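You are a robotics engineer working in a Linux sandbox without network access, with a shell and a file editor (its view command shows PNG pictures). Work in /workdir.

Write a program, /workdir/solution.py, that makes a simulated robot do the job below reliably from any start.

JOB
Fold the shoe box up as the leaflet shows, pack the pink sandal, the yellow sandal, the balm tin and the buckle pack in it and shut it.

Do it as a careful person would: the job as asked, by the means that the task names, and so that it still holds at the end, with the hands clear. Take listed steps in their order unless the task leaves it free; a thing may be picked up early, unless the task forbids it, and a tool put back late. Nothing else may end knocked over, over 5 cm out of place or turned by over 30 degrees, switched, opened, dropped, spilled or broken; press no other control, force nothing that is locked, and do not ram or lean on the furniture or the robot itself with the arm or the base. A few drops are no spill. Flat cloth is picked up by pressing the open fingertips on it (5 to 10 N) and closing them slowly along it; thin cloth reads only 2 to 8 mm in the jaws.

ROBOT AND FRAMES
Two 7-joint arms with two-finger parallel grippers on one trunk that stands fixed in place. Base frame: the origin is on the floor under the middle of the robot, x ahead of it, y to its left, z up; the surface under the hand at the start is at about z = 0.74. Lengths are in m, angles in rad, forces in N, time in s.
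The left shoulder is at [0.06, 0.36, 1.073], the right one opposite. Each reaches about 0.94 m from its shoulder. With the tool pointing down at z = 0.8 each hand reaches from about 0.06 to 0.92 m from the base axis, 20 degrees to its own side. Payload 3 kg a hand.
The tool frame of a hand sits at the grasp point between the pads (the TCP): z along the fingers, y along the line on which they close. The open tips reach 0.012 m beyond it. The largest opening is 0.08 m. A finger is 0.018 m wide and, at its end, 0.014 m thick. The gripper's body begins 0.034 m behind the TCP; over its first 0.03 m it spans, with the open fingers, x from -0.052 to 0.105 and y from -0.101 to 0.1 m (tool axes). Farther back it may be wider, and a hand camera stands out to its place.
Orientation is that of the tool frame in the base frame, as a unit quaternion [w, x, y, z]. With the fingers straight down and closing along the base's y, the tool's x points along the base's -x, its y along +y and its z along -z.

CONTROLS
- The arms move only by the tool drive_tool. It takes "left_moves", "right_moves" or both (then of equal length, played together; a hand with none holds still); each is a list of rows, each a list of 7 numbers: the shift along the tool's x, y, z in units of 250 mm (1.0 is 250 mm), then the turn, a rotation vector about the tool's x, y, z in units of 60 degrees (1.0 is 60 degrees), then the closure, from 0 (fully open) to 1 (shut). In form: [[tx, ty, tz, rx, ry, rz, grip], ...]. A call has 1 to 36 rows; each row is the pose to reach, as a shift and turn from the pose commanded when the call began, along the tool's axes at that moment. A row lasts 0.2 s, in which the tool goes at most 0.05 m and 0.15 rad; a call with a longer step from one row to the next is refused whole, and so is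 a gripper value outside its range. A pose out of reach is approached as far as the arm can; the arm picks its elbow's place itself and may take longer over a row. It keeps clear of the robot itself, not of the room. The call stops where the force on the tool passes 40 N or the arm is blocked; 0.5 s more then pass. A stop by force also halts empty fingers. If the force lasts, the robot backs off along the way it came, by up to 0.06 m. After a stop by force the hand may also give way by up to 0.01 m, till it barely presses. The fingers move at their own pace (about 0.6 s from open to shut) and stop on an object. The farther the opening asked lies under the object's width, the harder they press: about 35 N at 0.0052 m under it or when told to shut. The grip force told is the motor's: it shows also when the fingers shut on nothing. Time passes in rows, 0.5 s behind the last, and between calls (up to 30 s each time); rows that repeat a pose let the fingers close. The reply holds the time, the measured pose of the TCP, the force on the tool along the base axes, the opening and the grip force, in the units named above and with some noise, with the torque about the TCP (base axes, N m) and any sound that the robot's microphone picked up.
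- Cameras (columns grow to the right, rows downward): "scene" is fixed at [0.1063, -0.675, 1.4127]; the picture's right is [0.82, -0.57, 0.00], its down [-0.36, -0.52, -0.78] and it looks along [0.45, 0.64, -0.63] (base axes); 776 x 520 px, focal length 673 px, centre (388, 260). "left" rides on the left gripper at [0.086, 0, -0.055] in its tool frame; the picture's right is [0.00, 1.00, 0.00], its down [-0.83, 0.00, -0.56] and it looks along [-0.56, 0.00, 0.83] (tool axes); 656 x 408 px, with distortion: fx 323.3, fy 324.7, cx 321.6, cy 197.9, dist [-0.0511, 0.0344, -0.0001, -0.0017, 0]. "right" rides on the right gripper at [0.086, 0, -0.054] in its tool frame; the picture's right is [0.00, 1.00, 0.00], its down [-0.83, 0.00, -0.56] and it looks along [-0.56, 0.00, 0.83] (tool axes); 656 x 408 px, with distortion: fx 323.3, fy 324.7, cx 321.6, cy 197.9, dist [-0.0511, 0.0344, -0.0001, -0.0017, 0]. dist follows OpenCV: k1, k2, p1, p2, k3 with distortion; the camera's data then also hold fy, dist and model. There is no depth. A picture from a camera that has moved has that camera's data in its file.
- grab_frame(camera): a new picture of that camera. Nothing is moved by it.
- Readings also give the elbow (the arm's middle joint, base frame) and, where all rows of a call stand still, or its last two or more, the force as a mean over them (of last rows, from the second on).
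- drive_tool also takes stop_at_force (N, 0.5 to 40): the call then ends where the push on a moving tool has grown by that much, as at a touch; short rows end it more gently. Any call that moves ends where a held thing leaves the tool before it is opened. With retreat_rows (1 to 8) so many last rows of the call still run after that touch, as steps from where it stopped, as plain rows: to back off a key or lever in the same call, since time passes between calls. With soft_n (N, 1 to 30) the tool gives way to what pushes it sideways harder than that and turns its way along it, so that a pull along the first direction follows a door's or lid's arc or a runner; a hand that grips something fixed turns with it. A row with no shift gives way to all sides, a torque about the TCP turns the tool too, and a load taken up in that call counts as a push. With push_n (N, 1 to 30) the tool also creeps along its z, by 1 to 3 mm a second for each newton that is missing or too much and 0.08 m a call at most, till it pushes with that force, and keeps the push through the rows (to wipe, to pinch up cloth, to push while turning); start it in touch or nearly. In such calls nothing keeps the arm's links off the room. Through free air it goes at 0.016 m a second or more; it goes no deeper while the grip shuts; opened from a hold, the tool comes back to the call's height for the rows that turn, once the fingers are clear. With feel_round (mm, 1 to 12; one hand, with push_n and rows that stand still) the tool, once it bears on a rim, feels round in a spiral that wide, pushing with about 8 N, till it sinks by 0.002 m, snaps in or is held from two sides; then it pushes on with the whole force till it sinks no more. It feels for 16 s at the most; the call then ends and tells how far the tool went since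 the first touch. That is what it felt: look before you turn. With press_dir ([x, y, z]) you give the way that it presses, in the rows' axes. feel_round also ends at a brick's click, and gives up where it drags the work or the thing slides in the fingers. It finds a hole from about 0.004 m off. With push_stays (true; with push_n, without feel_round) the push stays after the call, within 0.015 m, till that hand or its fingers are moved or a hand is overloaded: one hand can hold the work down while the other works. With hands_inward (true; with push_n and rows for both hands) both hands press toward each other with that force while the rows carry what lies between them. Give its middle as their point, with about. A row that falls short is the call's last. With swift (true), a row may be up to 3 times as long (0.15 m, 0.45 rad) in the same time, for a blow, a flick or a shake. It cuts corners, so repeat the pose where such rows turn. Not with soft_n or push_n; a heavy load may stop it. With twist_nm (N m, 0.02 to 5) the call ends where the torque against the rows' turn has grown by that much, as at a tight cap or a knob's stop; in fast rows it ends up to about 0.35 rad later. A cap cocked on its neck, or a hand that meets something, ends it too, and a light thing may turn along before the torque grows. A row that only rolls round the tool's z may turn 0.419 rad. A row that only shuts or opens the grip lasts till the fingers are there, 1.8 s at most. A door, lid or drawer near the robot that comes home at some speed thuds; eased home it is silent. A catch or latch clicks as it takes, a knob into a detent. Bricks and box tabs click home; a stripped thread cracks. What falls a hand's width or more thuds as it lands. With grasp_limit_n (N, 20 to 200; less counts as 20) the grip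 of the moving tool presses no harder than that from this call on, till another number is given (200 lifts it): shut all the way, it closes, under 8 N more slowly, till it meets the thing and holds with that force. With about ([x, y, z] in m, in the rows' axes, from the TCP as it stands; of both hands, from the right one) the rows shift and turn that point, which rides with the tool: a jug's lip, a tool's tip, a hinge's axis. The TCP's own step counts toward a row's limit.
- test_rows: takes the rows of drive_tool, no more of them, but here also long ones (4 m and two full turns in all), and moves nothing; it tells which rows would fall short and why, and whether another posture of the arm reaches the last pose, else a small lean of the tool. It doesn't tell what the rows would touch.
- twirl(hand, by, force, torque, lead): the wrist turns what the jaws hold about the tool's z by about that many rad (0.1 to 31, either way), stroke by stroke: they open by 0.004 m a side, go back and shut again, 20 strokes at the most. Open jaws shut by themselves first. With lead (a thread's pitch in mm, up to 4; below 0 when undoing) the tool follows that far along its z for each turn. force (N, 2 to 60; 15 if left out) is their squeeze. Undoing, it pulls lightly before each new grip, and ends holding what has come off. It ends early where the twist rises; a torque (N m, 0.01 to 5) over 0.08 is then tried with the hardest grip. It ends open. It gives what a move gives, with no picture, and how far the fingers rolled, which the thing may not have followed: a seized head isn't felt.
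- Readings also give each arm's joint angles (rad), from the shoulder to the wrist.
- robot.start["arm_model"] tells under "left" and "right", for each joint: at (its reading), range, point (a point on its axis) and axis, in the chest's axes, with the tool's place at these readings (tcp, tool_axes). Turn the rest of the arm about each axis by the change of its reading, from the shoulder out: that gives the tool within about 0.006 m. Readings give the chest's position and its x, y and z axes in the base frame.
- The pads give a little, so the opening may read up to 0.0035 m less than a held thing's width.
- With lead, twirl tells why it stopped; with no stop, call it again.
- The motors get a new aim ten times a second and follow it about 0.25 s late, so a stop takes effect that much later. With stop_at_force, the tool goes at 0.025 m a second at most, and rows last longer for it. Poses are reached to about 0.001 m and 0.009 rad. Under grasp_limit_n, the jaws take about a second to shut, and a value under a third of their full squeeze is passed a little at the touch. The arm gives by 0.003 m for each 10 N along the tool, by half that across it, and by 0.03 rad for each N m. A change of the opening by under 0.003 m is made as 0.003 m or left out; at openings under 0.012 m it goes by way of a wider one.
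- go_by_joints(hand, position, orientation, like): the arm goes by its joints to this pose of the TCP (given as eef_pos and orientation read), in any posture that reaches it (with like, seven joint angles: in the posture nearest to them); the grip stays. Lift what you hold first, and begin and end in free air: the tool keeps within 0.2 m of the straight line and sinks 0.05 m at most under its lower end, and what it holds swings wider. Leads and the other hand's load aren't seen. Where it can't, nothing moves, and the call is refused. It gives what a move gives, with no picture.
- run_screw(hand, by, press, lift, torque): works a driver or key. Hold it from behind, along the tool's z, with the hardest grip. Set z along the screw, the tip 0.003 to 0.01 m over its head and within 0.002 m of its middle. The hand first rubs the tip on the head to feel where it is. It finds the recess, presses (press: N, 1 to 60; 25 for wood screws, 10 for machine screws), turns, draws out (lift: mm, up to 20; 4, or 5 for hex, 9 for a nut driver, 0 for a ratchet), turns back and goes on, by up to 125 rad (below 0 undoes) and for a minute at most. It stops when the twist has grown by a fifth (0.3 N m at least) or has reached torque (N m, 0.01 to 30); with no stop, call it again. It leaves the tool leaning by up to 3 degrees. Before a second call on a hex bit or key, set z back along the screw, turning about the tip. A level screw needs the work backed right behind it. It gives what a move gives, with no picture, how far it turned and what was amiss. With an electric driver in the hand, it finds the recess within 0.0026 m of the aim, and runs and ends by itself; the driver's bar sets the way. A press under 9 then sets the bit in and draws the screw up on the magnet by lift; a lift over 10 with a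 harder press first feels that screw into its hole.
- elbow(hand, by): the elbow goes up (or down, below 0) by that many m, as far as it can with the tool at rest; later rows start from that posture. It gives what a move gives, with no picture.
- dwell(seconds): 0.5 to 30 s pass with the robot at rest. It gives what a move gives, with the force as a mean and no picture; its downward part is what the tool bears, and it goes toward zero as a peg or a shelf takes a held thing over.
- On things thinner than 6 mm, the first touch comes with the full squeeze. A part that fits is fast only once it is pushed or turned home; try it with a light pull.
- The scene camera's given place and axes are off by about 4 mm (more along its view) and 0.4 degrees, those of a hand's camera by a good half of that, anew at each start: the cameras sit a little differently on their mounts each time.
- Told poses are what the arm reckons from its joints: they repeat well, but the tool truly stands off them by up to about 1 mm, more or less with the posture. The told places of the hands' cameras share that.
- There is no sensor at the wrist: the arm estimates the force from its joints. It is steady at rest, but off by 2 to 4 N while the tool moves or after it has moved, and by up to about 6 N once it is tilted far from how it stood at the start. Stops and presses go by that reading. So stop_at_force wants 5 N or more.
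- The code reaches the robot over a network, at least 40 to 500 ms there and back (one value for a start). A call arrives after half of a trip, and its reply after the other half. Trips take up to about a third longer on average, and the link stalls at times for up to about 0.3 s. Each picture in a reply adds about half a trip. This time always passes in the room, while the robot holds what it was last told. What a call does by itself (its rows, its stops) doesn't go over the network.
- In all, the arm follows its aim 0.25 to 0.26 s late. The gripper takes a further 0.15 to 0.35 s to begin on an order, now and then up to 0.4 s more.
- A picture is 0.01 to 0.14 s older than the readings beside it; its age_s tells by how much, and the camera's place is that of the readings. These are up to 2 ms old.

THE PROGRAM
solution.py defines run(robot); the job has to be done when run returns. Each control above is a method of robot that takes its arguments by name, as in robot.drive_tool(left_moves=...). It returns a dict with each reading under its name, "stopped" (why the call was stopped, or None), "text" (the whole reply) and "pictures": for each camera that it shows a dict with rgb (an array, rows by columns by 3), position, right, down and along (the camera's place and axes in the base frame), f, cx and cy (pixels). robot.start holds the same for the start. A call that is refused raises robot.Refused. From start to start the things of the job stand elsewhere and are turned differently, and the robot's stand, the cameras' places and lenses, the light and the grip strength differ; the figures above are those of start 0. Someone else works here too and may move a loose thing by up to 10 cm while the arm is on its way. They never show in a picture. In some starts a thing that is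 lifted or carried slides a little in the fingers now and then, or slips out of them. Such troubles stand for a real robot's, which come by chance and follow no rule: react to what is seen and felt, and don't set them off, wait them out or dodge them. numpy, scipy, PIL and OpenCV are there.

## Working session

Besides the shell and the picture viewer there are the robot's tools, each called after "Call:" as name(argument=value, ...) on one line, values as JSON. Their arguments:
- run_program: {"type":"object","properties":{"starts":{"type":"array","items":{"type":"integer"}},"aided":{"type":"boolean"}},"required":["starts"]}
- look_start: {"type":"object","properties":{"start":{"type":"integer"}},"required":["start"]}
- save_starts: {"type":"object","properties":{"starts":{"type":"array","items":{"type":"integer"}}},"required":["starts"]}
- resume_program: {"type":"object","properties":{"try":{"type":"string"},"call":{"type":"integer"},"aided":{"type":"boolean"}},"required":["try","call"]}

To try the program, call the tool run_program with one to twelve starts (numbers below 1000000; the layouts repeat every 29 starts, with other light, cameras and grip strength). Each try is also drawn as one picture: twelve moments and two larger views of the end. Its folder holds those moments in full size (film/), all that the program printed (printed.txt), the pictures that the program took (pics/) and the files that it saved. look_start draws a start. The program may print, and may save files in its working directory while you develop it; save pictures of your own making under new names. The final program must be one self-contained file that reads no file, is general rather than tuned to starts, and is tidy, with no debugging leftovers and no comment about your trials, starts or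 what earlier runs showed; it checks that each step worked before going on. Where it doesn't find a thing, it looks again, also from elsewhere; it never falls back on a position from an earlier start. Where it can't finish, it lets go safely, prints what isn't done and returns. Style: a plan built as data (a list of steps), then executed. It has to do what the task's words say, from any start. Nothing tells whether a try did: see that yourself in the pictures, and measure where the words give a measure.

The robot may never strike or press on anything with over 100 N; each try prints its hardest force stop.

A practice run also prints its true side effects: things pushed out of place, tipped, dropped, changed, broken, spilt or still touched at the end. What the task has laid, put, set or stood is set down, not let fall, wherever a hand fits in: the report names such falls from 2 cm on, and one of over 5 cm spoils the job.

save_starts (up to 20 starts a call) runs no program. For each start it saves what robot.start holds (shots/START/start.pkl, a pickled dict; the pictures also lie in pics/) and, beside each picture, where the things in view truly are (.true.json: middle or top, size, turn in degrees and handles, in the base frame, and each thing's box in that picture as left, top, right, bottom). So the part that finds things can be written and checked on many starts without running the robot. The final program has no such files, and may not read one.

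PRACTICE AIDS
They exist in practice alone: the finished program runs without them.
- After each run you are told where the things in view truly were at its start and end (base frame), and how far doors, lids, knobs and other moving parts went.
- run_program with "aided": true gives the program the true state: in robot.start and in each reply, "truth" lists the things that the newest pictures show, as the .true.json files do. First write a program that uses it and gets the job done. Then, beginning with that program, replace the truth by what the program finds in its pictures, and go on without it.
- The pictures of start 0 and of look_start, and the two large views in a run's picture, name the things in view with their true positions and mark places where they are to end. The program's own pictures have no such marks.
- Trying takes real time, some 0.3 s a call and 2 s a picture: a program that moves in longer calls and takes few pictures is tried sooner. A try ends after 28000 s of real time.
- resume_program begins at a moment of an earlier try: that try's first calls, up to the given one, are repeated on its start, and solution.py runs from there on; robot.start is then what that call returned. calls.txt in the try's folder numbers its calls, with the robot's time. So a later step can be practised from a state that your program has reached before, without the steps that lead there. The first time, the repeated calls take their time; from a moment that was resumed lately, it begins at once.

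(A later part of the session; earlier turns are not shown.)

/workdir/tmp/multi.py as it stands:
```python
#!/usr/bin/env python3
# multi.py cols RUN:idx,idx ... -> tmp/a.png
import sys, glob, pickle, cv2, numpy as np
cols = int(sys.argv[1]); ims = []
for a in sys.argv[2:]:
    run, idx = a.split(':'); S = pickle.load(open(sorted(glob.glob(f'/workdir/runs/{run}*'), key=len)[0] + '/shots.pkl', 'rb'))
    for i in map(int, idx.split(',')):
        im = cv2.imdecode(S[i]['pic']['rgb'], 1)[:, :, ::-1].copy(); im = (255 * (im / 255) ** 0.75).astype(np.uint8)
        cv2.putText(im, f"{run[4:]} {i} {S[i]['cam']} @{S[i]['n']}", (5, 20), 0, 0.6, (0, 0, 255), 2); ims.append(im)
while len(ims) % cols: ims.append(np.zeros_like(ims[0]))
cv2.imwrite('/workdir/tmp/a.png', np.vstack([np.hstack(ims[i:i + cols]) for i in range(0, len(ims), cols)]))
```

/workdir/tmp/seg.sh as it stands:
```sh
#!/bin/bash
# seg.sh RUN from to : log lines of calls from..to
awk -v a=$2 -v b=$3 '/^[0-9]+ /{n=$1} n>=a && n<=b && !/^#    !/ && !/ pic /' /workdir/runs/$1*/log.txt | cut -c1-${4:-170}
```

```bash
cd /workdir && awk '/^11 @/{p=1} p' runs/090_start38/notes.txt | cut -c1-150 | head -32; tmp/seg.sh 090_start38 226 240 110;  tmp/seg.sh 090_start38 268 282 110
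```

```text
11 @182 363s stand the front wall up
   190 look31 d[-0.5 -0.4] -0.1 err [-0.4 -1.3] -0.5
   203 look32 d[1.9 0.3] 0.3 err [ 0.5 -2. ] -0.3 fw=1(0) fbe=93(88)
   208 look33 d[-0.9 -0.1] 0.2 err [-0.4 -2.1] -0.1 fw=41(36)
12 @208 431s roll the inner wall in till its tabs click
   211 look34 d[-1.5  0.5] 0.0 err [-1.  -1.6] -0.0
   220 look35 d[-1.5  0.1] 0.3 err [-1.4 -2.5] 0.2 fw=40(35) fs=91 ffe=86
   227 look36 d[1.1 0.4] -0.2 err [-1.3 -2.1] 0.0 fw=40(35) ns=94 nfe=89
   265 look37 d[ 0.6 -1.5] 0.1 err [-0.8 -3.7] 0.1 fw=88(90) wt=84(73) iw=34(106)
>> roll the inner wall in till its tabs click: the tabs have not clicked home
   276 look38 d[ 0.2 -0.4] -0.1 err [-0.5 -4.1] 0.1 wt=83(73) iw=34(106)
   285 look39 d[-0.9  1.8] 0.3 err [-0.5 -3.3] -0.7 fw=88(90) iw=33(106) fs=92
   292 look40 d[ 1.9 -0.6] -0.3 err [-0.5 -3.9] 0.1 fw=87(90) wt=83(73) iw=34(106) ns=92
   330 look41 d[-0.4  3.6] 0.2 err [0.  0.7] 0.3 fw=60(52) wt=89(43) iw=11(68) fbe=91(88) nbe=89(88)
>> roll the inner wall in till its tabs click: the tabs have not clicked home
   341 look42 d[-0.3 -0.1] -0.1 err [-0.3  0.5] 0.2 wt=87(43) iw=12(68)
   350 look43 d[-0.6  0.8] 0.2 err [0.1 0.3] -0.6 fw=60(52) wt=87(43) iw=13(68) fs=92
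   357 look44 d[ 2.2 -0.1] -0.3 err [0.3 0.2] 0.1 fw=60(52) wt=86(42) iw=14(68) ns=93
   364 look45 d[-0.1  4.6] -0.0 err [0.1 4.8] 0.1 fw=56(46) wt=98(42) iw=0(68) fbe=85(88) nbe=82(88)
>> roll the inner wall in till its tabs click: the tabs have not clicked home
   375 look46 d[-0.3  0.1] -0.0 err [-0.2  4.9] 0.0 fw=56(46) wt=98(42) iw=1(68)
   384 look47 d[-1.  -1.2] 0.3 err [-0.1  2.8] -0.7 fw=55(46) wt=97(42) iw=1(68) fs=92
   391 look48 d[1.5 2.5] -0.3 err [0.3 5.2] 0.0 fw=56(46) wt=98(42) iw=2(68) ns=93
   398 look49 d[0.2 0.9] 0.0 err [0.5 6.2] 0.0 fw=53(42) wt=95(42) iw=6(68)
>> roll the inner wall in till its tabs click: the tabs have not clicked home
   409 look50 d[-0.3 -2.8] -0.0 err [0.2 3.4] 0.0 fw=52(42) wt=95(42) iw=6(68)
   418 look51 d[-1.  0.] 0.2 err [0.2 2.5] 0.2 fw=51(42) wt=95(42) iw=6(68) fs=92
   425 look52 d[1.1 0.4] -0.2 err [0.4 2.9] 0.0 fw=51(42) wt=94(42) iw=6(68) ns=93
   432 look53 d[-0.3  0.2] 0.0 err [0.1 3. ] 0.0 fw=51(41) wt=92(42) iw=9(68)
>> roll the inner wall in till its tabs click: the tabs have not clicked home
   443 look54 d[-0.6  2.1] 0.1 err [-0.5  5.2] 0.2 fw=52(41) wt=99(42) iw=17(68)
   452 look55 d[-0.2 -0.9] 0.2 err [0.4 3.3] -0.6 fw=51(41) wt=92(42) iw=10(68) fs=92
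226 463s right_sides:1252 | l [-0.5 159.8 149.9] F[2.6 -0.8 0.5] g80.0 | r [0.1 -194.4 15.9] F[-3.9 -4.5 22.8]
#    227 look36 d[1.1 0.4] -0.2 err [-1.3 -2.1] 0.0 fw=40(35) ns=94 nfe=89
228 467s roll_in:1275 | l [0.1 213.9 101.1] F[0.2 0.2 0.4] g45.9 | r [-0.3 -194.7 15.9] F[-4.3 -4.7 23.3] g70.
229 470s roll_in:1276 | l [0. 119.9 105.4] F[3.2 3.3 1.8] g45.9 | r [-0.3 -194.7 15.9] F[-3.8 -4.1 22.5] g70.1
230 475s roll_in:1277 | l [0.7 68. 67.6] F[0.6 4.7 4.4] g45.6 | r [-0.3 -194.7 15.9] F[-3.4 -4.5 22.5] g70.1 |
231 477s roll_in:1278 | l [0.8 64.8 43.3] F[1.6 -1.4 5.3] g46.2 | r [-0.3 -194.7 15.9] F[-3.5 -4.6 22.4] g70.1
232 479s roll_in:1281 | l [0.3 65.8 21.5] F[-0.3 -3.5 2.9] g46.5 | r [-0.3 -194.7 15.9] F[-3.5 -4.3 22.3] g70.
233 481s lock_tabs:1288 | l [0. 68.4 20.1] F[1. 3.1 1.8] g39.7 | r [-0.2 -194.4 15.9] F[-3.1 -3.6 22.2] g70.1 
234 482s lock_tabs:1288 | l [0.3 69.3 20.1] F[1.3 -0.2 -0.4] g37.8 | r [-0.2 -194.3 15.9] F[-2.5 -3.4 21.9] g7
235 483s lock_tabs:1288 | l [0.7 70.4 20.4] F[3.5 -4.6 0.7] g36.0 | r [0.2 -193.9 15.9] F[-2.3 -2. 22. ] g70.1
236 484s lock_tabs:1288 | l [0.6 72.9 20.4] F[0.4 -6.1 7.4] g35.0 | r [0.2 -191.7 15.9] F[-1. 2.3 23.7] g70.1 
237 486s lock_tabs:1292 | l [0.9 70.4 22. ] F[4.1 9.4 -1.4] g36.0 | r [0.5 -194. 16. ] F[-0.8 -2.7 24.7] g70.1
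238 487s lock_tabs:1292 | l [1. 70. 23.8] F[-2.1 9.8 1.1] g35.3 | r [0.5 -194.3 16. ] F[0.7 -3.7 21.3] g70.1 |
239 489s lock_tabs:1292 | l [1.5 75.4 23.5] F[2.6 16.2 -1.6] g13.9 | r [0.8 -198.2 15.8] F[-0.5 -12.3 21.2] g6
240 490s lock_tabs:1292 | l [0.9 78.6 23. ] F[1.9 -2.6 3.3] g12.7 | r [0.5 -196.2 15.9] F[0.2 -6.6 20.4] g69.8
268 527s take_posture:777 | l [-0.3 162.2 149.7] F[1.1 0.1 -0.2] g80.0 | r [-2.1 -194.1 300.2] F[0.6 -0.6 -1.4
269 530s take_posture:777 | l [-0.3 162.2 149.8] F[1.1 -1.3 0.8] g80.0 | r [73.6 -443.8 339.9] F[-0.9 -0.3 0. 
270 534s take_posture:779 | l [-0.3 162.1 149.8] F[2.5 -0.5 -0.1] g80.0 | r [73.6 -443.6 339.8] F[0.4 0.2 -1.4
271 538s withdraw:964 | l [0.1 161.1 149.8] F[2.1 0.7 -0.2] g80.0 | r [-0.3 -279.3 150.5] F[-0.5 -0.6 -0.2] g8
272 539s take_posture:777 | l [0.2 161. 149.6] F[2.7 0. 0.2] g80.0 | r [-0.4 -279.7 299.7] F[1.9 -0.4 -1.8] g8
273 542s take_posture:777 | l [0.4 161. 149.7] F[1.4 0.7 1.8] g80.0 | r [73.6 -443.4 340.5] F[0.5 -0.2 -1. ] g
274 546s take_posture:779 | l [0.3 160.9 149.7] F[0.6 -0.6 2. ] g80.0 | r [73.4 -443.7 340. ] F[0.1 0.2 -1.4] 
275 549s hold:928 | l [0.3 161. 149.8] F[2.5 -1.4 -0.3] g80.0 | r [2.2 -193.7 110.1] F[0.7 -1.2 -0.8] g69.1 | 
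#    276 look38 d[ 0.2 -0.4] -0.1 err [-0.5 -4.1] 0.1 wt=83(73) iw=34(106)
277 552s hold:935 | l [-0.2 161.4 149.7] F[2.1 -0.6 -0.6] g80.0 | r [0. -194.5 16.4] F[-0.7 -1. 5.3] g68.8 | q
278 554s press:941 | l [-0.4 161.3 149.9] F[2.1 -0.6 -0.6] g80.0 | r [-0. -194.4 16.1] F[-5.1 -5.9 20.6] g68.8
279 556s swing:1177 | l [89.8 0.1 84.4] F[1.1 1.3 0.7] g80.0 | r [0.1 -194.3 16.1] F[-5.1 -5.2 20.2] g68.8 | q
280 558s swing:1178 | l [66.1 1.4 55.4] F[6.5 0. -0.1] g80.0 | r [0.2 -193.7 16. ] F[-2.4 -3.5 19.9] g68.8 | q
281 560s swing:1183 | l [66.1 1.4 55.5] F[6.9 0.1 -0.2] g80.0 | r [0.2 -193.7 16. ] F[-3.3 -4.4 22.7] g68.8 | 
282 562s swing:1184 | l [89.8 0.6 84.4] F[1.3 0.3 0.5] g80.0 | r [0.2 -193.7 16. ] F[-2.9 -3.8 20.8] g68.8 | q
```

```bash
cd /workdir && tmp/seg.sh 090_start38 240 266 75; echo; tmp/seg.sh 090_start38 293 331 75 | head -30; echo; grep -n "click" runs/089_start38/log.txt | head; grep -n -A22 "roll_in:12[0-9]* " runs/089_start38/log.txt | cut -c1-85 | head -26; python3 tmp/multi.py 2 090_start38:36,37,41,45
```

```text
240 490s lock_tabs:1292 | l [0.9 78.6 23. ] F[1.9 -2.6 3.3] g12.7 | r [0.5 
241 491s lock_tabs:1292 | l [1.1 78.6 22.5] F[1.1 2.7 4.4] g10.5 | r [0.5 -
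242 492s lock_tabs:1292 | l [1.2 78.3 22. ] F[2. 3.3 7.4] g9.3 | r [0.5 -19
243 494s lock_tabs:1292 | l [0.8 79. 22.3] F[1.2 -2.2 0.2] g9.9 | r [0.5 -1
244 495s lock_tabs:1292 | l [-0.1 81.2 21.9] F[-0.5 -5.2 1.8] g13.0 | r [0.
245 496s lock_tabs:1292 | l [0.2 81. 21.2] F[-0.7 5.9 2.1] g10.2 | r [0.1 -
246 497s lock_tabs:1292 | l [0.4 80.6 20.7] F[-1.5 7.4 4.8] g9.3 | r [0.1 -
247 498s lock_tabs:1292 | l [0.3 80.9 21.2] F[2. 1.2 -1.2] g9.9 | r [0.1 -1
248 499s lock_tabs:1292 | l [0.1 81.3 21.3] F[2.8 -3.9 -1.8] g13.0 | r [0.1
249 500s lock_tabs:1292 | l [0.4 81. 20.8] F[-0.2 6.7 -1.2] g10.2 | r [0.1 
250 502s lock_tabs:1292 | l [0.6 80.4 20.7] F[2.2 5.9 1. ] g9.3 | r [0.1 -1
251 503s lock_tabs:1292 | l [0.4 80.6 20.9] F[1.1 3.6 0.1] g9.9 | r [0.1 -1
252 504s lock_tabs:1292 | l [0.3 81.2 21. ] F[0.9 -4.4 -2.5] g13.0 | r [0. 
253 505s lock_tabs:1292 | l [0.7 80.9 20.6] F[0.7 6.2 3.1] g10.2 | r [0.1 -
254 506s lock_tabs:1292 | l [0.7 80.2 20.7] F[1. 8.4 1.4] g9.3 | r [0.2 -19
255 508s lock_tabs:1292 | l [0.4 80.3 20.8] F[0.7 2.8 0.2] g9.9 | r [0.1 -1
256 509s lock_tabs:1292 | l [0.4 81.3 21. ] F[1.3 -3.9 -3.1] g13.0 | r [0.1
257 510s lock_tabs:1292 | l [0.7 81. 20.6] F[0.4 7.1 0. ] g10.2 | r [0.1 -1
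258 511s lock_tabs:1292 | l [0.6 80.4 20.4] F[-0.1 10.5 4.2] g9.3 | r [0.2 
259 512s lock_tabs:1292 | l [0.5 80.6 20.9] F[1. 4.3 -1.7] g9.9 | r [0.2 -1
260 514s lock_tabs:1292 | l [0.3 81. 21.3] F[0.3 -3.3 -3.2] g13.0 | r [0.1 
261 515s lock_tabs:1292 | l [0.7 80.7 21. ] F[2. 5.9 -0.5] g10.2 | r [0.2 -
262 516s lock_tabs:1292 | l [0.9 80.3 20.7] F[1.6 8.1 0.7] g9.3 | r [0.2 -1
263 519s close_front:1313 | l [0.1 78.3 110.6] F[1.6 0. -0.6] g80.0 | r [0.
264 522s close_front:1314 | l [-0.4 160.8 150. ] F[2. 0.3 0.7] g80.0 | r [0
#    265 look37 d[ 0.6 -1.5] 0.1 err [-0.8 -3.7] 0.1 fw=88(90) wt=84(73) iw
# >> roll the inner wall in till its tabs click: the tabs have not clicked 
266 525s withdraw:960 | l [-0.3 162.3 149.7] F[0.1 -0.3 0.3] g80.0 | r [-2.

293 579s roll_in:1275 | l [0.6 82.1 109.4] F[2.2 1. 1.8] g45.9 | r [-0.1 -1
294 582s roll_in:1276 | l [0. 63.9 50.3] F[2.4 3.3 2.2] g46.2 | r [-0.1 -19
295 584s roll_in:1277 | l [-0.4 67.5 66. ] F[0.7 -0.8 -0.8] g45.9 | r [-0.1
296 585s roll_in:1278 | l [-0.2 67.1 40.9] F[2.4 1.3 1.4] g45.9 | r [-0.1 -
297 587s roll_in:1281 | l [-0.2 68.1 20.4] F[0.1 0.5 1.6] g45.9 | r [-0.1 -
298 589s lock_tabs:1288 | l [0.5 69.1 19.6] F[1.4 4.4 1.9] g35.7 | r [-0.1 
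299 590s lock_tabs:1288 | l [0.1 71.3 19.9] F[1.1 3.1 0.9] g31.0 | r [-0.1 
300 592s lock_tabs:1288 | l [0.4 74.1 19.9] F[2.6 5.2 0.8] g25.4 | r [-0.1 
301 593s lock_tabs:1288 | l [0.4 80.9 20. ] F[1.4 12.8 1.6] g9.3 | r [0.1 -
302 594s lock_tabs:1292 | l [0.2 81.1 20.2] F[2.8 3.8 1.4] g9.3 | r [0.1 -1
303 595s lock_tabs:1292 | l [0.1 81.2 20.5] F[2. 3.3 0.7] g9.9 | r [0.1 -19
304 596s lock_tabs:1292 | l [-0.4 81.5 20.4] F[2.3 1.2 -1.2] g10.9 | r [0.1
305 597s lock_tabs:1292 | l [-0.5 81.6 20.7] F[0.2 2.3 -2.1] g12.1 | r [0.1
306 598s lock_tabs:1292 | l [-0.2 81.5 20.3] F[3.5 9. -0.4] g10.2 | r [0.1 
307 600s lock_tabs:1292 | l [0. 81.1 20. ] F[0.9 10.2 2.7] g9.3 | r [0.2 -1
308 601s lock_tabs:1292 | l [-0.3 81.3 20.4] F[0.3 4.4 -0.5] g9.9 | r [0.1 
309 602s lock_tabs:1292 | l [-0.2 82. 20.8] F[0.6 -0.8 0.7] g12.7 | r [0.2 
310 603s lock_tabs:1292 | l [0.1 81.8 20.4] F[3.1 9.2 0.4] g10.2 | r [0.2 -
311 604s lock_tabs:1292 | l [0.3 81.2 20.4] F[1.1 9.9 0.5] g9.3 | r [0.3 -1
312 605s lock_tabs:1292 | l [0. 81.5 20.8] F[2.7 3. 1.2] g9.9 | r [0.2 -195
313 606s lock_tabs:1292 | l [0. 82. 21.3] F[0.4 -1.6 -0.2] g13.0 | r [0.3 -
314 608s lock_tabs:1292 | l [0.4 81.7 20.8] F[2.2 9.7 0.1] g10.2 | r [0.3 -
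315 609s lock_tabs:1292 | l [0.4 81.1 20.5] F[2.7 8.9 -0.2] g9.3 | r [0.3 -
316 610s lock_tabs:1292 | l [0.1 81.3 20.7] F[2.8 3.7 -0.2] g9.9 | r [0.3 -
317 611s lock_tabs:1292 | l [-0.1 82.1 21.2] F[-0.5 -0.2 0.5] g13.0 | r [0.
318 612s lock_tabs:1292 | l [0.3 81.9 20.7] F[0.2 8.4 0.9] g10.2 | r [0.2 -
319 614s lock_tabs:1292 | l [0.3 81.4 20.7] F[2.7 9.9 -1. ] g9.3 | r [0.3 -
320 615s lock_tabs:1292 | l [0. 81.7 20.8] F[3.7 3.1 0.3] g9.9 | r [0.2 -19
321 616s lock_tabs:1292 | l [-0.5 82.1 21.1] F[1.9 -3.3 -0.3] g13.0 | r [0.
322 617s lock_tabs:1292 | l [-0.1 81.9 20.6] F[0.7 6. 1.4] g10.2 | r [0.1 -

248:# 12 @211 434s roll the inner wall in till its tabs click
285:   ! heard: click, click
286:#    ! 244 lock_tabs:1281 heard: click, click
271:231 471s roll_in:1264 | l [-0.2 214. 100.1] F[0.8 -0.5 0.1] g45.6 | r [-0.3 -195.
272:232 474s roll_in:1265 | l [-0.1 119.5 105.2] F[1.5 2.1 0.5] g45.3 | r [-0.3 -195.
273:233 479s roll_in:1266 | l [0.3 67.7 67.9] F[0.6 3.9 5.5] g45.3 | r [-0.3 -195.3 1
274:234 481s roll_in:1267 | l [0.7 64.9 43. ] F[1.3 -0.5 5.3] g45.6 | r [-0.3 -195.3 
275:235 483s roll_in:1270 | l [0.7 65.4 22.1] F[1.4 -1.9 3.2] g45.9 | r [-0.3 -195.3 
276-236 484s lock_tabs:1277 | l [0.4 67.2 20.5] F[2.1 2. 1.1] g36.9 | r [-0.3 -195.2 
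277-237 486s lock_tabs:1277 | l [0.1 69.7 20. ] F[3.2 2.1 -0.2] g32.5 | r [-0.3 -195.
278-238 487s lock_tabs:1277 | l [0.1 72.6 20.9] F[3.9 1.9 0.5] g26.0 | r [-0.3 -195.3
279-239 489s lock_tabs:1277 | l [-0. 74.2 20.7] F[4.6 -4.2 1.1] g22.3 | r [-0.3 -195.
280-240 490s lock_tabs:1281 | l [-0.1 75.1 20.5] F[-0.1 6.9 1.5] g20.8 | r [-0.3 -195
281-241 491s lock_tabs:1281 | l [-0.2 78.1 21.8] F[0.6 9.5 -0.5] g16.4 | r [-0.2 -195
282-242 492s lock_tabs:1281 | l [-0.3 79.3 20.6] F[0. 7.9 -1.5] g15.2 | r [-0.1 -195.
283-243 494s lock_tabs:1281 | l [0.2 80.7 21.6] F[0.4 7. -1.7] g13.0 | r [-0.1 -195.8
284-244 495s lock_tabs:1281 | l [-0.3 80.5 20.3] F[2.5 9.5 0.2] g10.5 | r [-0.1 -195.
285-   ! heard: click, click
286-#    ! 244 lock_tabs:1281 heard: click, click
287-245 496s lock_tabs:1281 | l [0.1 79.7 19.6] F[2. 8. 0.3] g9.3 | r [-0.1 -196. 16.
288-246 499s close_front:1302 | l [-0.3 77.4 110.7] F[1.9 0.4 -0.3] g80.0 | r [-0.1 -
289-247 502s close_front:1303 | l [0.3 159.9 150.2] F[0.9 -0.5 0.7] g80.0 | r [-0.1 -
290-248 pic 37 left
291-#    248 look37 d[ 0.6 -1.9] 0.0 err [-0.  -3.6] 0.1 fw=87(90) wt=86(81) iw=31(98
292-# 13 @248 502s make room for the right arm
293-# 14 @248 502s prise up the near wing
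294-249 506s take_posture:773 | l [-1.2 163.1 300.8] F[1.2 0. -0.2] g80.0 | r [-0.8 -
295-250 509s take_posture:773 | l [56.8 278.3 338.8] F[2.4 -1.2 1.1] g80.0 | r [-0.8 
296-251 513s take_posture:774 | l [56.3 278.9 339.6] F[2.1 -1.7 0.5] g80.0 | r [-0.9 
```

View /workdir/tmp/a.png

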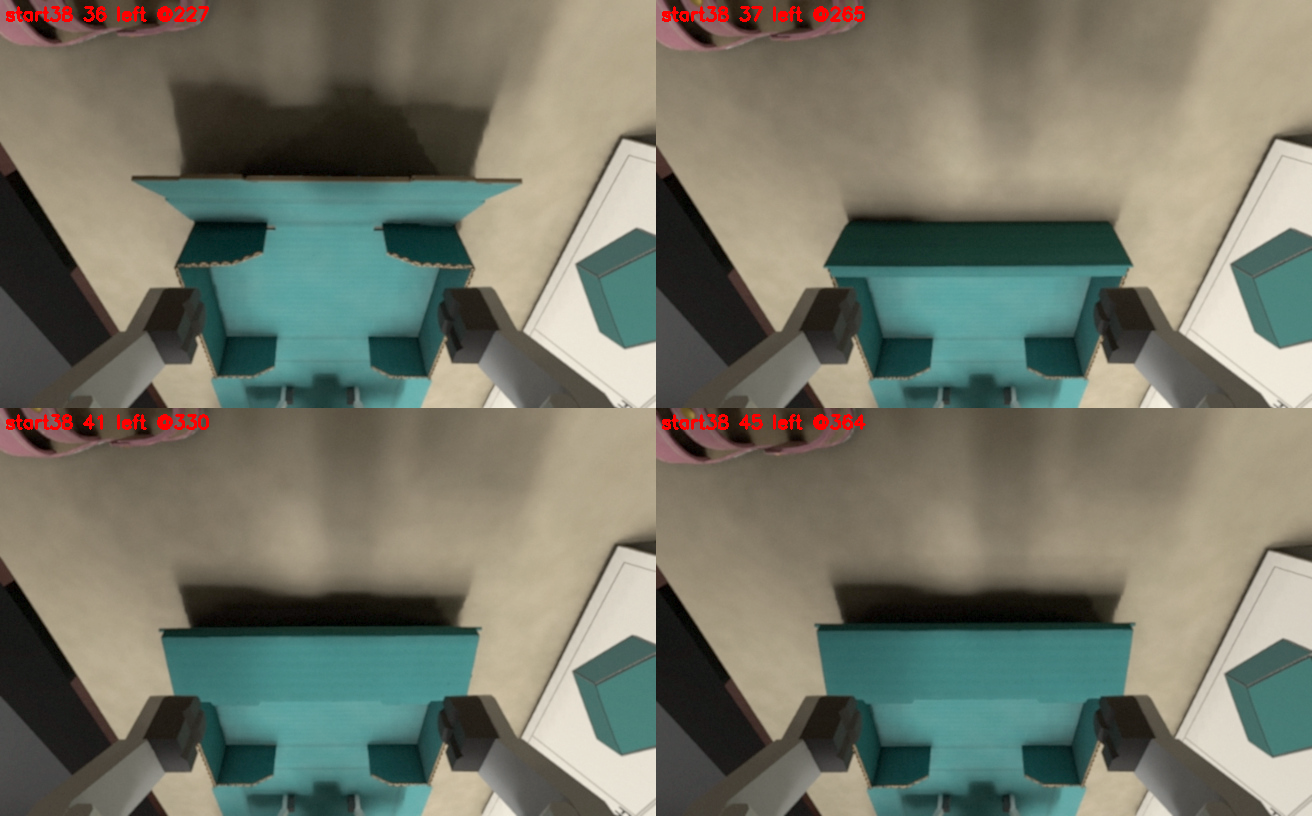

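```bash
cd /workdir && tmp/seg.sh 090_start38 326 330 75; tmp/seg.sh 090_start38 358 364 150; tmp/seg.sh 090_start38 392 398 150; sed -n 90,235p src/c_box.py
```

```text
326 622s lock_tabs:1292 | l [0. 82.1 20.4] F[1.9 8.7 0.1] g10.2 | r [0.2 -1
327 623s lock_tabs:1292 | l [0.4 81.5 20.7] F[0.4 8.2 1.3] g9.3 | r [0.3 -1
328 626s close_front:1313 | l [-0.9 79.3 110.4] F[1.9 -0.4 -1.7] g80.0 | r 
329 630s close_front:1314 | l [-0.4 161.2 150.1] F[2.7 0.1 1.2] g80.0 | r [
#    330 look41 d[-0.4  3.6] 0.2 err [0.  0.7] 0.3 fw=60(52) wt=89(43) iw=1
# >> roll the inner wall in till its tabs click: the tabs have not clicked 
358 688s roll_in:1275 | l [0.1 116.9 130.7] F[2.9 0.7 0.5] g45.9 | r [0.3 -195.3 16. ] F[-0. -5.5 21.5] g68.8 | q[0.3 0.1 0.1 2.6 -0. 0.5 0.3] [-0.6 0
359 691s roll_in:1276 | l [0. 67.6 63. ] F[2.4 1.3 2.6] g46.2 | r [0.3 -195.2 16. ] F[-0.2 -5.3 21.7] g68.8 | q[0.4 0.3 0. 2.5 -0. 0.3 0.4] [-0.6 0.9 
360 692s roll_in:1277 | l [0.8 67.1 65.6] F[2.6 0.1 -0.7] g45.9 | r [0.3 -195.2 16. ] F[0.2 -5. 20.8] g68.8 | q[0.4 0.3 0. 2.5 -0. 0.3 0.4] [-0.6 0.9 
361 693s roll_in:1278 | l [0.6 66.8 61.9] F[-0.5 0.8 3.6] g45.9 | r [0.3 -195.2 16. ] F[0.2 -4.8 21.2] g68.8 | q[0.4 0.3 0. 2.5 -0. 0.3 0.5] [-0.6 0.9
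362 695s close_front:1313 | l [0.8 67. 110. ] F[1.5 0.9 -1.7] g80.0 | r [0.3 -195.2 16. ] F[0.2 -5.7 21.1] g68.8 | q[0.4 0.2 0. 2.5 -0. 0.4 0.5] [-0.6
363 699s close_front:1314 | l [0.4 160.5 149.5] F[2.5 -0.6 0.8] g80.0 | r [0.3 -195.2 16. ] F[-0.2 -5.3 21.6] g68.8 | q[0.2 0. 0.1 2.6 0. 0.5 -1.3] [-
#    364 look45 d[-0.1  4.6] -0.0 err [0.1 4.8] 0.1 fw=56(46) wt=98(42) iw=0(68) fbe=85(88) nbe=82(88)
# >> roll the inner wall in till its tabs click: the tabs have not clicked home
392 758s roll_in:1275 | l [-0.2 121.3 131.4] F[2.3 0.2 -0.6] g45.9 | r [0.7 -194.9 16.1] F[-0.8 -4. 21.2] g71.0 | q[0.2 0.1 0.1 2.6 -0. 0.5 0.3] [-0.6
393 761s roll_in:1276 | l [0.3 66.1 64.8] F[3.3 0.5 4. ] g45.9 | r [0.7 -194.9 16.1] F[-0.9 -4.1 20.9] g71.0 | q[0.3 0.3 0.1 2.5 -0.1 0.3 0.5] [-0.6 0
394 762s roll_in:1277 | l [-0.1 66. 66.5] F[1.2 0.6 -0.3] g45.9 | r [0.7 -194.9 16.1] F[-0.6 -4. 21.1] g71.0 | q[0.3 0.3 0.1 2.5 -0.1 0.3 0.5] [-0.6 0
395 764s roll_in:1278 | l [-0.1 64.9 60.5] F[0.9 0. 4. ] g45.9 | r [0.7 -194.9 16.1] F[-0.9 -3.9 21.6] g71.0 | q[0.4 0.3 0.1 2.5 -0.1 0.3 0.5] [-0.6 0
396 766s close_front:1313 | l [0.7 65.8 109. ] F[1.7 -0.3 0.2] g80.0 | r [0.7 -194.9 16.1] F[-0.9 -4. 20.9] g71.0 | q[0.3 0.2 0.1 2.5 -0. 0.4 0.5] [-0
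397 769s close_front:1314 | l [0.4 160.2 148.6] F[2.4 -0.3 0.3] g80.0 | r [0.7 -194.9 16.1] F[-0.8 -3.8 21. ] g71.0 | q[0.1 0. 0.1 2.6 0. 0.5 -1.3] [-
#    398 look49 d[0.2 0.9] 0.0 err [0.5 6.2] 0.0 fw=53(42) wt=95(42) iw=6(68)
# >> roll the inner wall in till its tabs click: the tabs have not clicked home
--
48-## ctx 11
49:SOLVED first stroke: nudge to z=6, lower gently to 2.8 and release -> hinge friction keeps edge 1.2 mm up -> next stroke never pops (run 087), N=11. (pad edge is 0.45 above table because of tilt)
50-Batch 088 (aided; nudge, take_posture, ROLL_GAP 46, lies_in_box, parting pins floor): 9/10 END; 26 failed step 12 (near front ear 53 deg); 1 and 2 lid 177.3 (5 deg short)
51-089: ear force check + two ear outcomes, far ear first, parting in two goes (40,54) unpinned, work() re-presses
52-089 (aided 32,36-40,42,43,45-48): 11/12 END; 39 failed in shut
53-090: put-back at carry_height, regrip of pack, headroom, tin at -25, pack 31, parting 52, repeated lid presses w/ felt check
        frames = {None: (rz(self.pose[2]), vec(*self.pose[:2], 0))}
        for name, panel in PANELS.items():
            turn, shift = frames[panel.parent]
            if self.angles[name]:
                fold = turn_about((panel.outward[1], -panel.outward[0], 0), self.angles[name])
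                pivot = panel.outward * panel.crease + HALF_CARD * Z
                turn, shift = turn @ fold, shift + turn @ (pivot - fold @ pivot)
            frames[name] = turn, shift
        del frames[None]
        return frames

    def polygons(self):
        return [PANELS[name].outline @ turn[:, :2].T + HALF_CARD * turn[:, 2] + shift
                for name, (turn, shift) in self.frames().items()]

    def top(self):
        return max(polygon[:, 2].max() for polygon in self.polygons())

    def marks(self, eye, offsets=0):
        """The edge marks in the room, each on that face of the card which looks toward the eye."""
        flat = MARK_PLACE + offsets
        points = np.empty_like(flat)
        for name, (turn, shift) in self.frames().items():
            facing = np.sign((eye - shift) @ turn[:, 2] - HALF_CARD)
            points[MARKS_OF[name]] = (flat[MARKS_OF[name]] + facing * HALF_CARD * Z) @ turn.T + shift
        return points

    def hides(self, eye, points):
        """Which of the points some panel hides from the eye."""
        hidden = np.zeros(len(points), bool)
        for name, (turn, shift) in self.frames().items():
            start, ends = (eye - shift) @ turn - HALF_CARD * Z, (points - shift) @ turn - HALF_CARD * Z
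            behind = np.flatnonzero(ends[:, 2] * np.sign(start[2]) < -0.5)
            crossings = ends[behind] + (start - ends[behind]) * (ends[behind, 2:] / (ends[behind, 2:] - start[2]))
            outline = PANELS[name].outline.astype(np.float32)
            hidden[behind] |= np.array([cv2.pointPolygonTest(outline, (u, v), True) > -2 for u, v, _ in crossings], bool)
        return hidden


class Silhouette:
    """Compares the card seen in some views with the outline that a guess of the box would have in them."""

    def __init__(self, views, chart, leaflet_x=np.inf):
        self.chart, self.layers = chart, []
        for view in views:
            eye = view.frame()[0]
            nearness = eye[2] ** 2 / (eye[2] ** 2 + ((chart.points - eye[:2]) ** 2).sum(2))
            teal = view.charted(view.teal, chart) * nearness * (chart.points[..., 0] < leaflet_x)
            table = view.charted(view.table, chart) * nearness
            self.layers.append((view, teal.sum(), table - teal))

    def mismatch(self, box):
        """The area in which guess and pictures disagree, as a share of the card that is seen."""
        polygons = box.polygons()
        wrong = sum(seen + layer[self.chart.paint([view.shadow(polygon) for polygon in polygons])].sum()
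                    for view, seen, layer in self.layers)
        return wrong / (1 + sum(seen for _, seen, _ in self.layers))

    def fit(self, box, names, step):
        def cost(values):
            return self.mismatch(box.varied(names, values)) if all(-55 < angle < 140 for angle in values[3:]) else np.inf

        values, _ = descend(cost, box.values(names), [step, step, step / 4] + [8] * len(names), int(np.log2(step)) + 1)
        return box.varied(names, values)

    def scan(self, box, name):
        """The best angle of one crease over its whole range; a tie goes to the angle expected."""
        guesses = [box.varied([name], [*box.pose, angle]) for angle in range(-40 if 'ear' in name else 0, 140, 5)]
        return min(guesses, key=lambda guess: self.mismatch(guess) + 2e-5 * abs(guess.angles[name] - box.angles[name]))


def find_edges(view, box, reach):
    """Where the card's colour ends, within reach (pixels) of each visible mark: marks, pixels and normals."""
    eye = view.frame()[0]
    points = box.marks(eye)
    pixels = view.project(points)
    along = view.project(box.marks(eye, MARK_ALONG)) - pixels
    normals = along[:, ::-1] * (1, -1) / (np.linalg.norm(along, axis=1, keepdims=True) + 1e-9)
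    spread = ((view.project(box.marks(eye, MARK_OUT)) - pixels) * normals).sum(1)
    normals *= np.sign(spread)[:, None]
    steps = np.arange(-reach - 2, reach + 2.1, 0.5)
    lines = pixels[:, None] + steps[:, None] * normals[:, None]
    colour, teal = sample(view.green_over_red, lines), sample(view.teal, lines)
    inside = sample(np.ones_like(view.light), lines).min(1) > 0.99
    drop = (colour[:, :-4] - colour[:, 4:]) / (np.abs(colour[:, :-4]) + 25)
    slope = (colour[:, :-4] - colour[:, 4:]) * (teal[:, :-4] > 0.5) * (drop > 0.2)
    best = (slope * np.exp(-0.5 * (steps[2:-2] / reach) ** 2))[:, 1:-1].argmax(1) + 1
    before, peak, after = (np.take_along_axis(colour[:, :-4] - colour[:, 4:], best[:, None] + k, 1)[:, 0] for k in (-1, 0, 1))
    offset = steps[2:-2][best] + 0.25 * np.clip((after - before) / np.maximum(2 * peak - before - after, 1e-3), -2, 2)
    found = inside & (slope[np.arange(len(best)), best] > 0) & (np.abs(spread) > 0.2)
    found &= np.isin(MARK_CREASE, [''] + [name for name, angle in box.angles.items() if angle > 45])
    found &= ~box.hides(eye, points) & ~box.hides(eye, box.marks(eye, -3 * MARK_OUT))
    return np.flatnonzero(found), (pixels + offset[:, None] * normals)[found], normals[found]


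def fit_edges(views, box, names=(), cameras=()):
    """Fits the pose, the named creases and the cameras' mounts to the card's cut edges; counts the marks met."""
    start = np.r_[box.values(names), *(camera.mount for camera in cameras)]
    prior = np.r_[box.values(names), np.zeros(6 * len(cameras))]
    doubt = np.r_[5, 5, 2, [4] * len(names), [0.7, 0.7, 0.7, 0.08, 0.08, 0.08] * len(cameras)]

    def adopt(values):
        for k, camera in enumerate(cameras):
            camera.mount = values[3 + len(names) + 6 * k:][:6].copy()
        return box.varied(names, values)

    def misses(values):
        guess = adopt(values)
        return [((view.project(guess.marks(view.frame()[0])[marks]) - pixels) * normals).sum(1)
                for view, (marks, pixels, normals) in zip(views, edges)]

    def residuals(values):
        miss = np.concatenate(misses(values))
        return np.r_[np.sign(miss) * softness * np.sqrt(np.log1p((miss / softness) ** 2)), (values - prior) / doubt]

    for reach, softness in ((10, 3.0), (5, 1.2), (3, 0.6)):
        edges = [find_edges(view, adopt(start), reach) for view in views]
        start = least_squares(residuals, start, x_scale=doubt, max_nfev=8).x
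    met = np.concatenate([marks[np.abs(miss) < 1.5] for (marks, _, _), miss in zip(edges, misses(start))])
    return adopt(start), met


def find_blank(views):
    """The flat blank, looked for all over the table; None if there is too little card in sight."""
    chart = Chart(100, 1000, -650, 650, 4)
    teal = np.max([view.charted(view.teal, chart) for view in views], axis=0) > 0.5
    count, labels, stats, _ = cv2.connectedComponentsWithStats(teal.astype(np.uint8))
    if count < 2 or stats[1:, cv2.CC_STAT_AREA].max() * chart.cell ** 2 < 70000:
        return None
    middle = chart.points[labels == 1 + stats[1:, cv2.CC_STAT_AREA].argmax()].mean(0)
    silhouette = Silhouette(views, chart)
    guesses = [Box((*placed((*middle, yaw), (0, 60)), yaw)) for yaw in range(-180, 180, 15)]
    fits = [silhouette.fit(guess, [], 8) for guess in sorted(guesses, key=silhouette.mismatch)[:4]]
    return fit_edges(views, min(fits, key=silhouette.mismatch))[0]


def track_box(views, box, moved, locked, leaflet_x):
    """Follows the box into new views; the creases named in moved may stand at any angle, those in locked stay."""
    silhouette = Silhouette(views, Chart.around(placed(box.pose, (0, -60)), 450, 3), leaflet_x)
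    box = silhouette.fit(box, [], 16)
    for _ in range(2 if moved else 0):
        for name in moved:
            box = silhouette.scan(box, name)
        box = silhouette.fit(box, moved, 4)
    box, met = fit_edges(views, box, [name for name in PANELS if (name in moved or box.angles[name]) and name not in locked])
    return box, met, silhouette.mismatch(box)
```

```bash
cd /workdir && cat build.py; sed -n 1,3p runs/090_start38/calls.txt | cut -c1-200; grep -n "lock_tabs" runs/09*/log.txt | awk -F: '{print $1}' | sort | uniq -c; for r in runs/089_* runs/090_*; do grep -h "lock_tabs" $r/log.txt | grep -v "^#" | sed 's/.* g\([0-9.]*\) | r.*/\1/' | head -16 | tr '\n' ' '; grep -h -o "wt=[0-9]*([0-9]*) iw=[0-9]*([0-9]*)" $r/notes.txt | head -1; done
```

```text
#!/usr/bin/env python3
# build.py final | build.py [last=N] [from=RUN:STEP[,RUN:STEP..]] [call=N] [step=K] [peek=1] [extra=file]
import sys, glob, pickle, base64, zlib
parts = sorted(glob.glob('/workdir/src/[a-y]_*.py')); s = ''.join(open(p).read() for p in parts)
if sys.argv[1:] != ['final']:
    s += open('/workdir/src/z_dev.py').read(); a = dict(x.split('=') for x in sys.argv[1:])
    if 'last' in a: s += f"LAST = {a['last']}\n"
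    if 'peek' in a: s += 'PEEKING = True\n'
    if 'extra' in a: s += open(a['extra']).read()
    if 'from' in a:
        sts = []
        for item in a['from'].split(','):
            run, step = item.split(':'); d = sorted(glob.glob(f'/workdir/runs/{run}*'), key=len)[0]; st = pickle.load(open(d + '/states.pkl', 'rb'))['states'][int(step)]
            if 'call' in a: st['n'] = int(a['call']); st['aim'] = {}
            if 'step' in a: st['step'] = int(a['step'])
            st['clock'] = ([float(l.split()[1][:-1]) for l in open(d + '/log.txt') if l[0].isdigit() and ' pic ' not in l and int(l.split()[0]) <= st['n']] or [st.get('clock', 0)])[-1]
            sts.append(st); print('resume', d.split('/')[-1], 'call', st['n'])
        s += f"RESUME = {base64.b64encode(zlib.compress(pickle.dumps(sts)))!r}\n"
else: s = ''.join(l for l in s.splitlines(True) if not l.lstrip().startswith('PEEK('))
open('/workdir/solution.py', 'w').write(s); compile(s, 'solution.py', 'exec')
1 1.2 s drive_tool
2 2.8 s drive_tool
3 2.8 s grab_frame
     60 runs/090_start38/log.txt
     16 runs/090_start39/log.txt
     12 runs/090_start49/log.txt
     18 runs/090_start51/log.txt
     12 runs/090_start52/log.txt
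     12 runs/090_start53/log.txt
     15 runs/090_start54/log.txt
     23 runs/090_start56/log.txt
     21 runs/090_start57/log.txt
36.6 31.1 26.3 22.9 20.7 17.0 15.9 15.5 12.6 10.0 10.4 13.7 10.7 9.2 wt=86(80) iw=31(99)
36.3 29.7 26.1 22.2 20.4 16.8 15.6 15.6 12.9 9.3 10.5 13.5 10.5 9.3 wt=90(81) iw=101(98)
37.2 30.0 26.2 23.0 21.6 17.5 15.8 13.2 10.6 9.4 wt=74(81) iw=117(98)
36.9 32.5 26.0 22.3 20.8 16.4 15.2 13.0 10.5 9.3 wt=86(81) iw=31(98)
36.7 30.8 26.2 21.3 19.6 15.6 15.2 14.5 11.9 9.2 10.3 13.4 10.6 9.2 wt=75(81) iw=29(98)
35.2 30.6 24.6 9.2 9.2 9.9 10.8 12.2 9.9 9.2 wt=82(80) iw=31(99)
36.6 27.6 25.8 9.0 9.3 9.9 10.8 12.3 10.2 9.3 wt=79(81) iw=33(98)
36.3 28.4 26.0 23.2 21.6 17.6 16.0 15.5 13.2 9.9 10.4 13.4 10.5 9.2 wt=74(80) iw=40(99)
36.3 31.2 26.1 23.0 21.5 17.2 15.6 14.4 11.7 9.4 10.1 13.3 10.5 9.4 wt=70(81) iw=44(98)
37.1 28.9 26.1 23.0 21.5 17.2 16.0 14.4 11.7 9.4 10.1 13.7 10.5 9.4 wt=84(81) iw=100(98)
36.4 30.9 26.0 24.8 22.0 20.0 18.2 18.3 16.9 16.7 14.0 13.9 11.1 9.4 wt=85(80) iw=107(99)
37.4 31.7 26.2 23.1 21.6 17.6 16.3 16.5 14.1 9.2 10.3 13.2 10.6 9.2 wt=81(81) iw=100(98)
39.7 37.8 36.0 35.0 36.0 35.3 13.9 12.7 10.5 9.3 9.9 13.0 10.2 9.3 9.9 13.0 wt=84(73) iw=34(106)
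36.3 28.6 26.2 23.5 21.8 18.0 16.5 17.2 15.4 15.4 13.2 13.6 10.6 9.5 wt=81(80) iw=100(98)
36.6 28.2 26.1 11.8 9.1 10.1 11.0 12.5 10.2 9.3 wt=84(80) iw=100(99)
33.9 28.6 25.8 22.3 20.8 16.9 13.0 12.6 10.6 9.3 10.0 13.0 10.2 9.3 wt=76(81) iw=100(98)
35.7 31.0 25.7 22.3 21.4 17.0 14.9 13.0 10.9 9.3 wt=91(81) iw=42(98)
35.7 27.5 26.1 22.6 20.3 16.5 14.5 13.0 10.7 9.3 wt=66(81) iw=100(98)
36.3 31.5 26.1 24.6 21.9 18.6 16.8 17.1 15.0 14.7 13.2 13.8 10.8 9.3 wt=87(80) iw=40(99)
38.2 32.2 26.5 25.0 22.9 21.3 19.2 19.0 17.9 17.9 15.9 17.9 15.6 15.9 14.3 15.3 wt=83(80) iw=109(99)
37.2 31.2 26.2 24.6 22.4 20.5 19.4 19.6 18.5 18.3 14.7 16.7 13.9 12.5 11.4 13.9 wt=82(80) iw=100(99)
```

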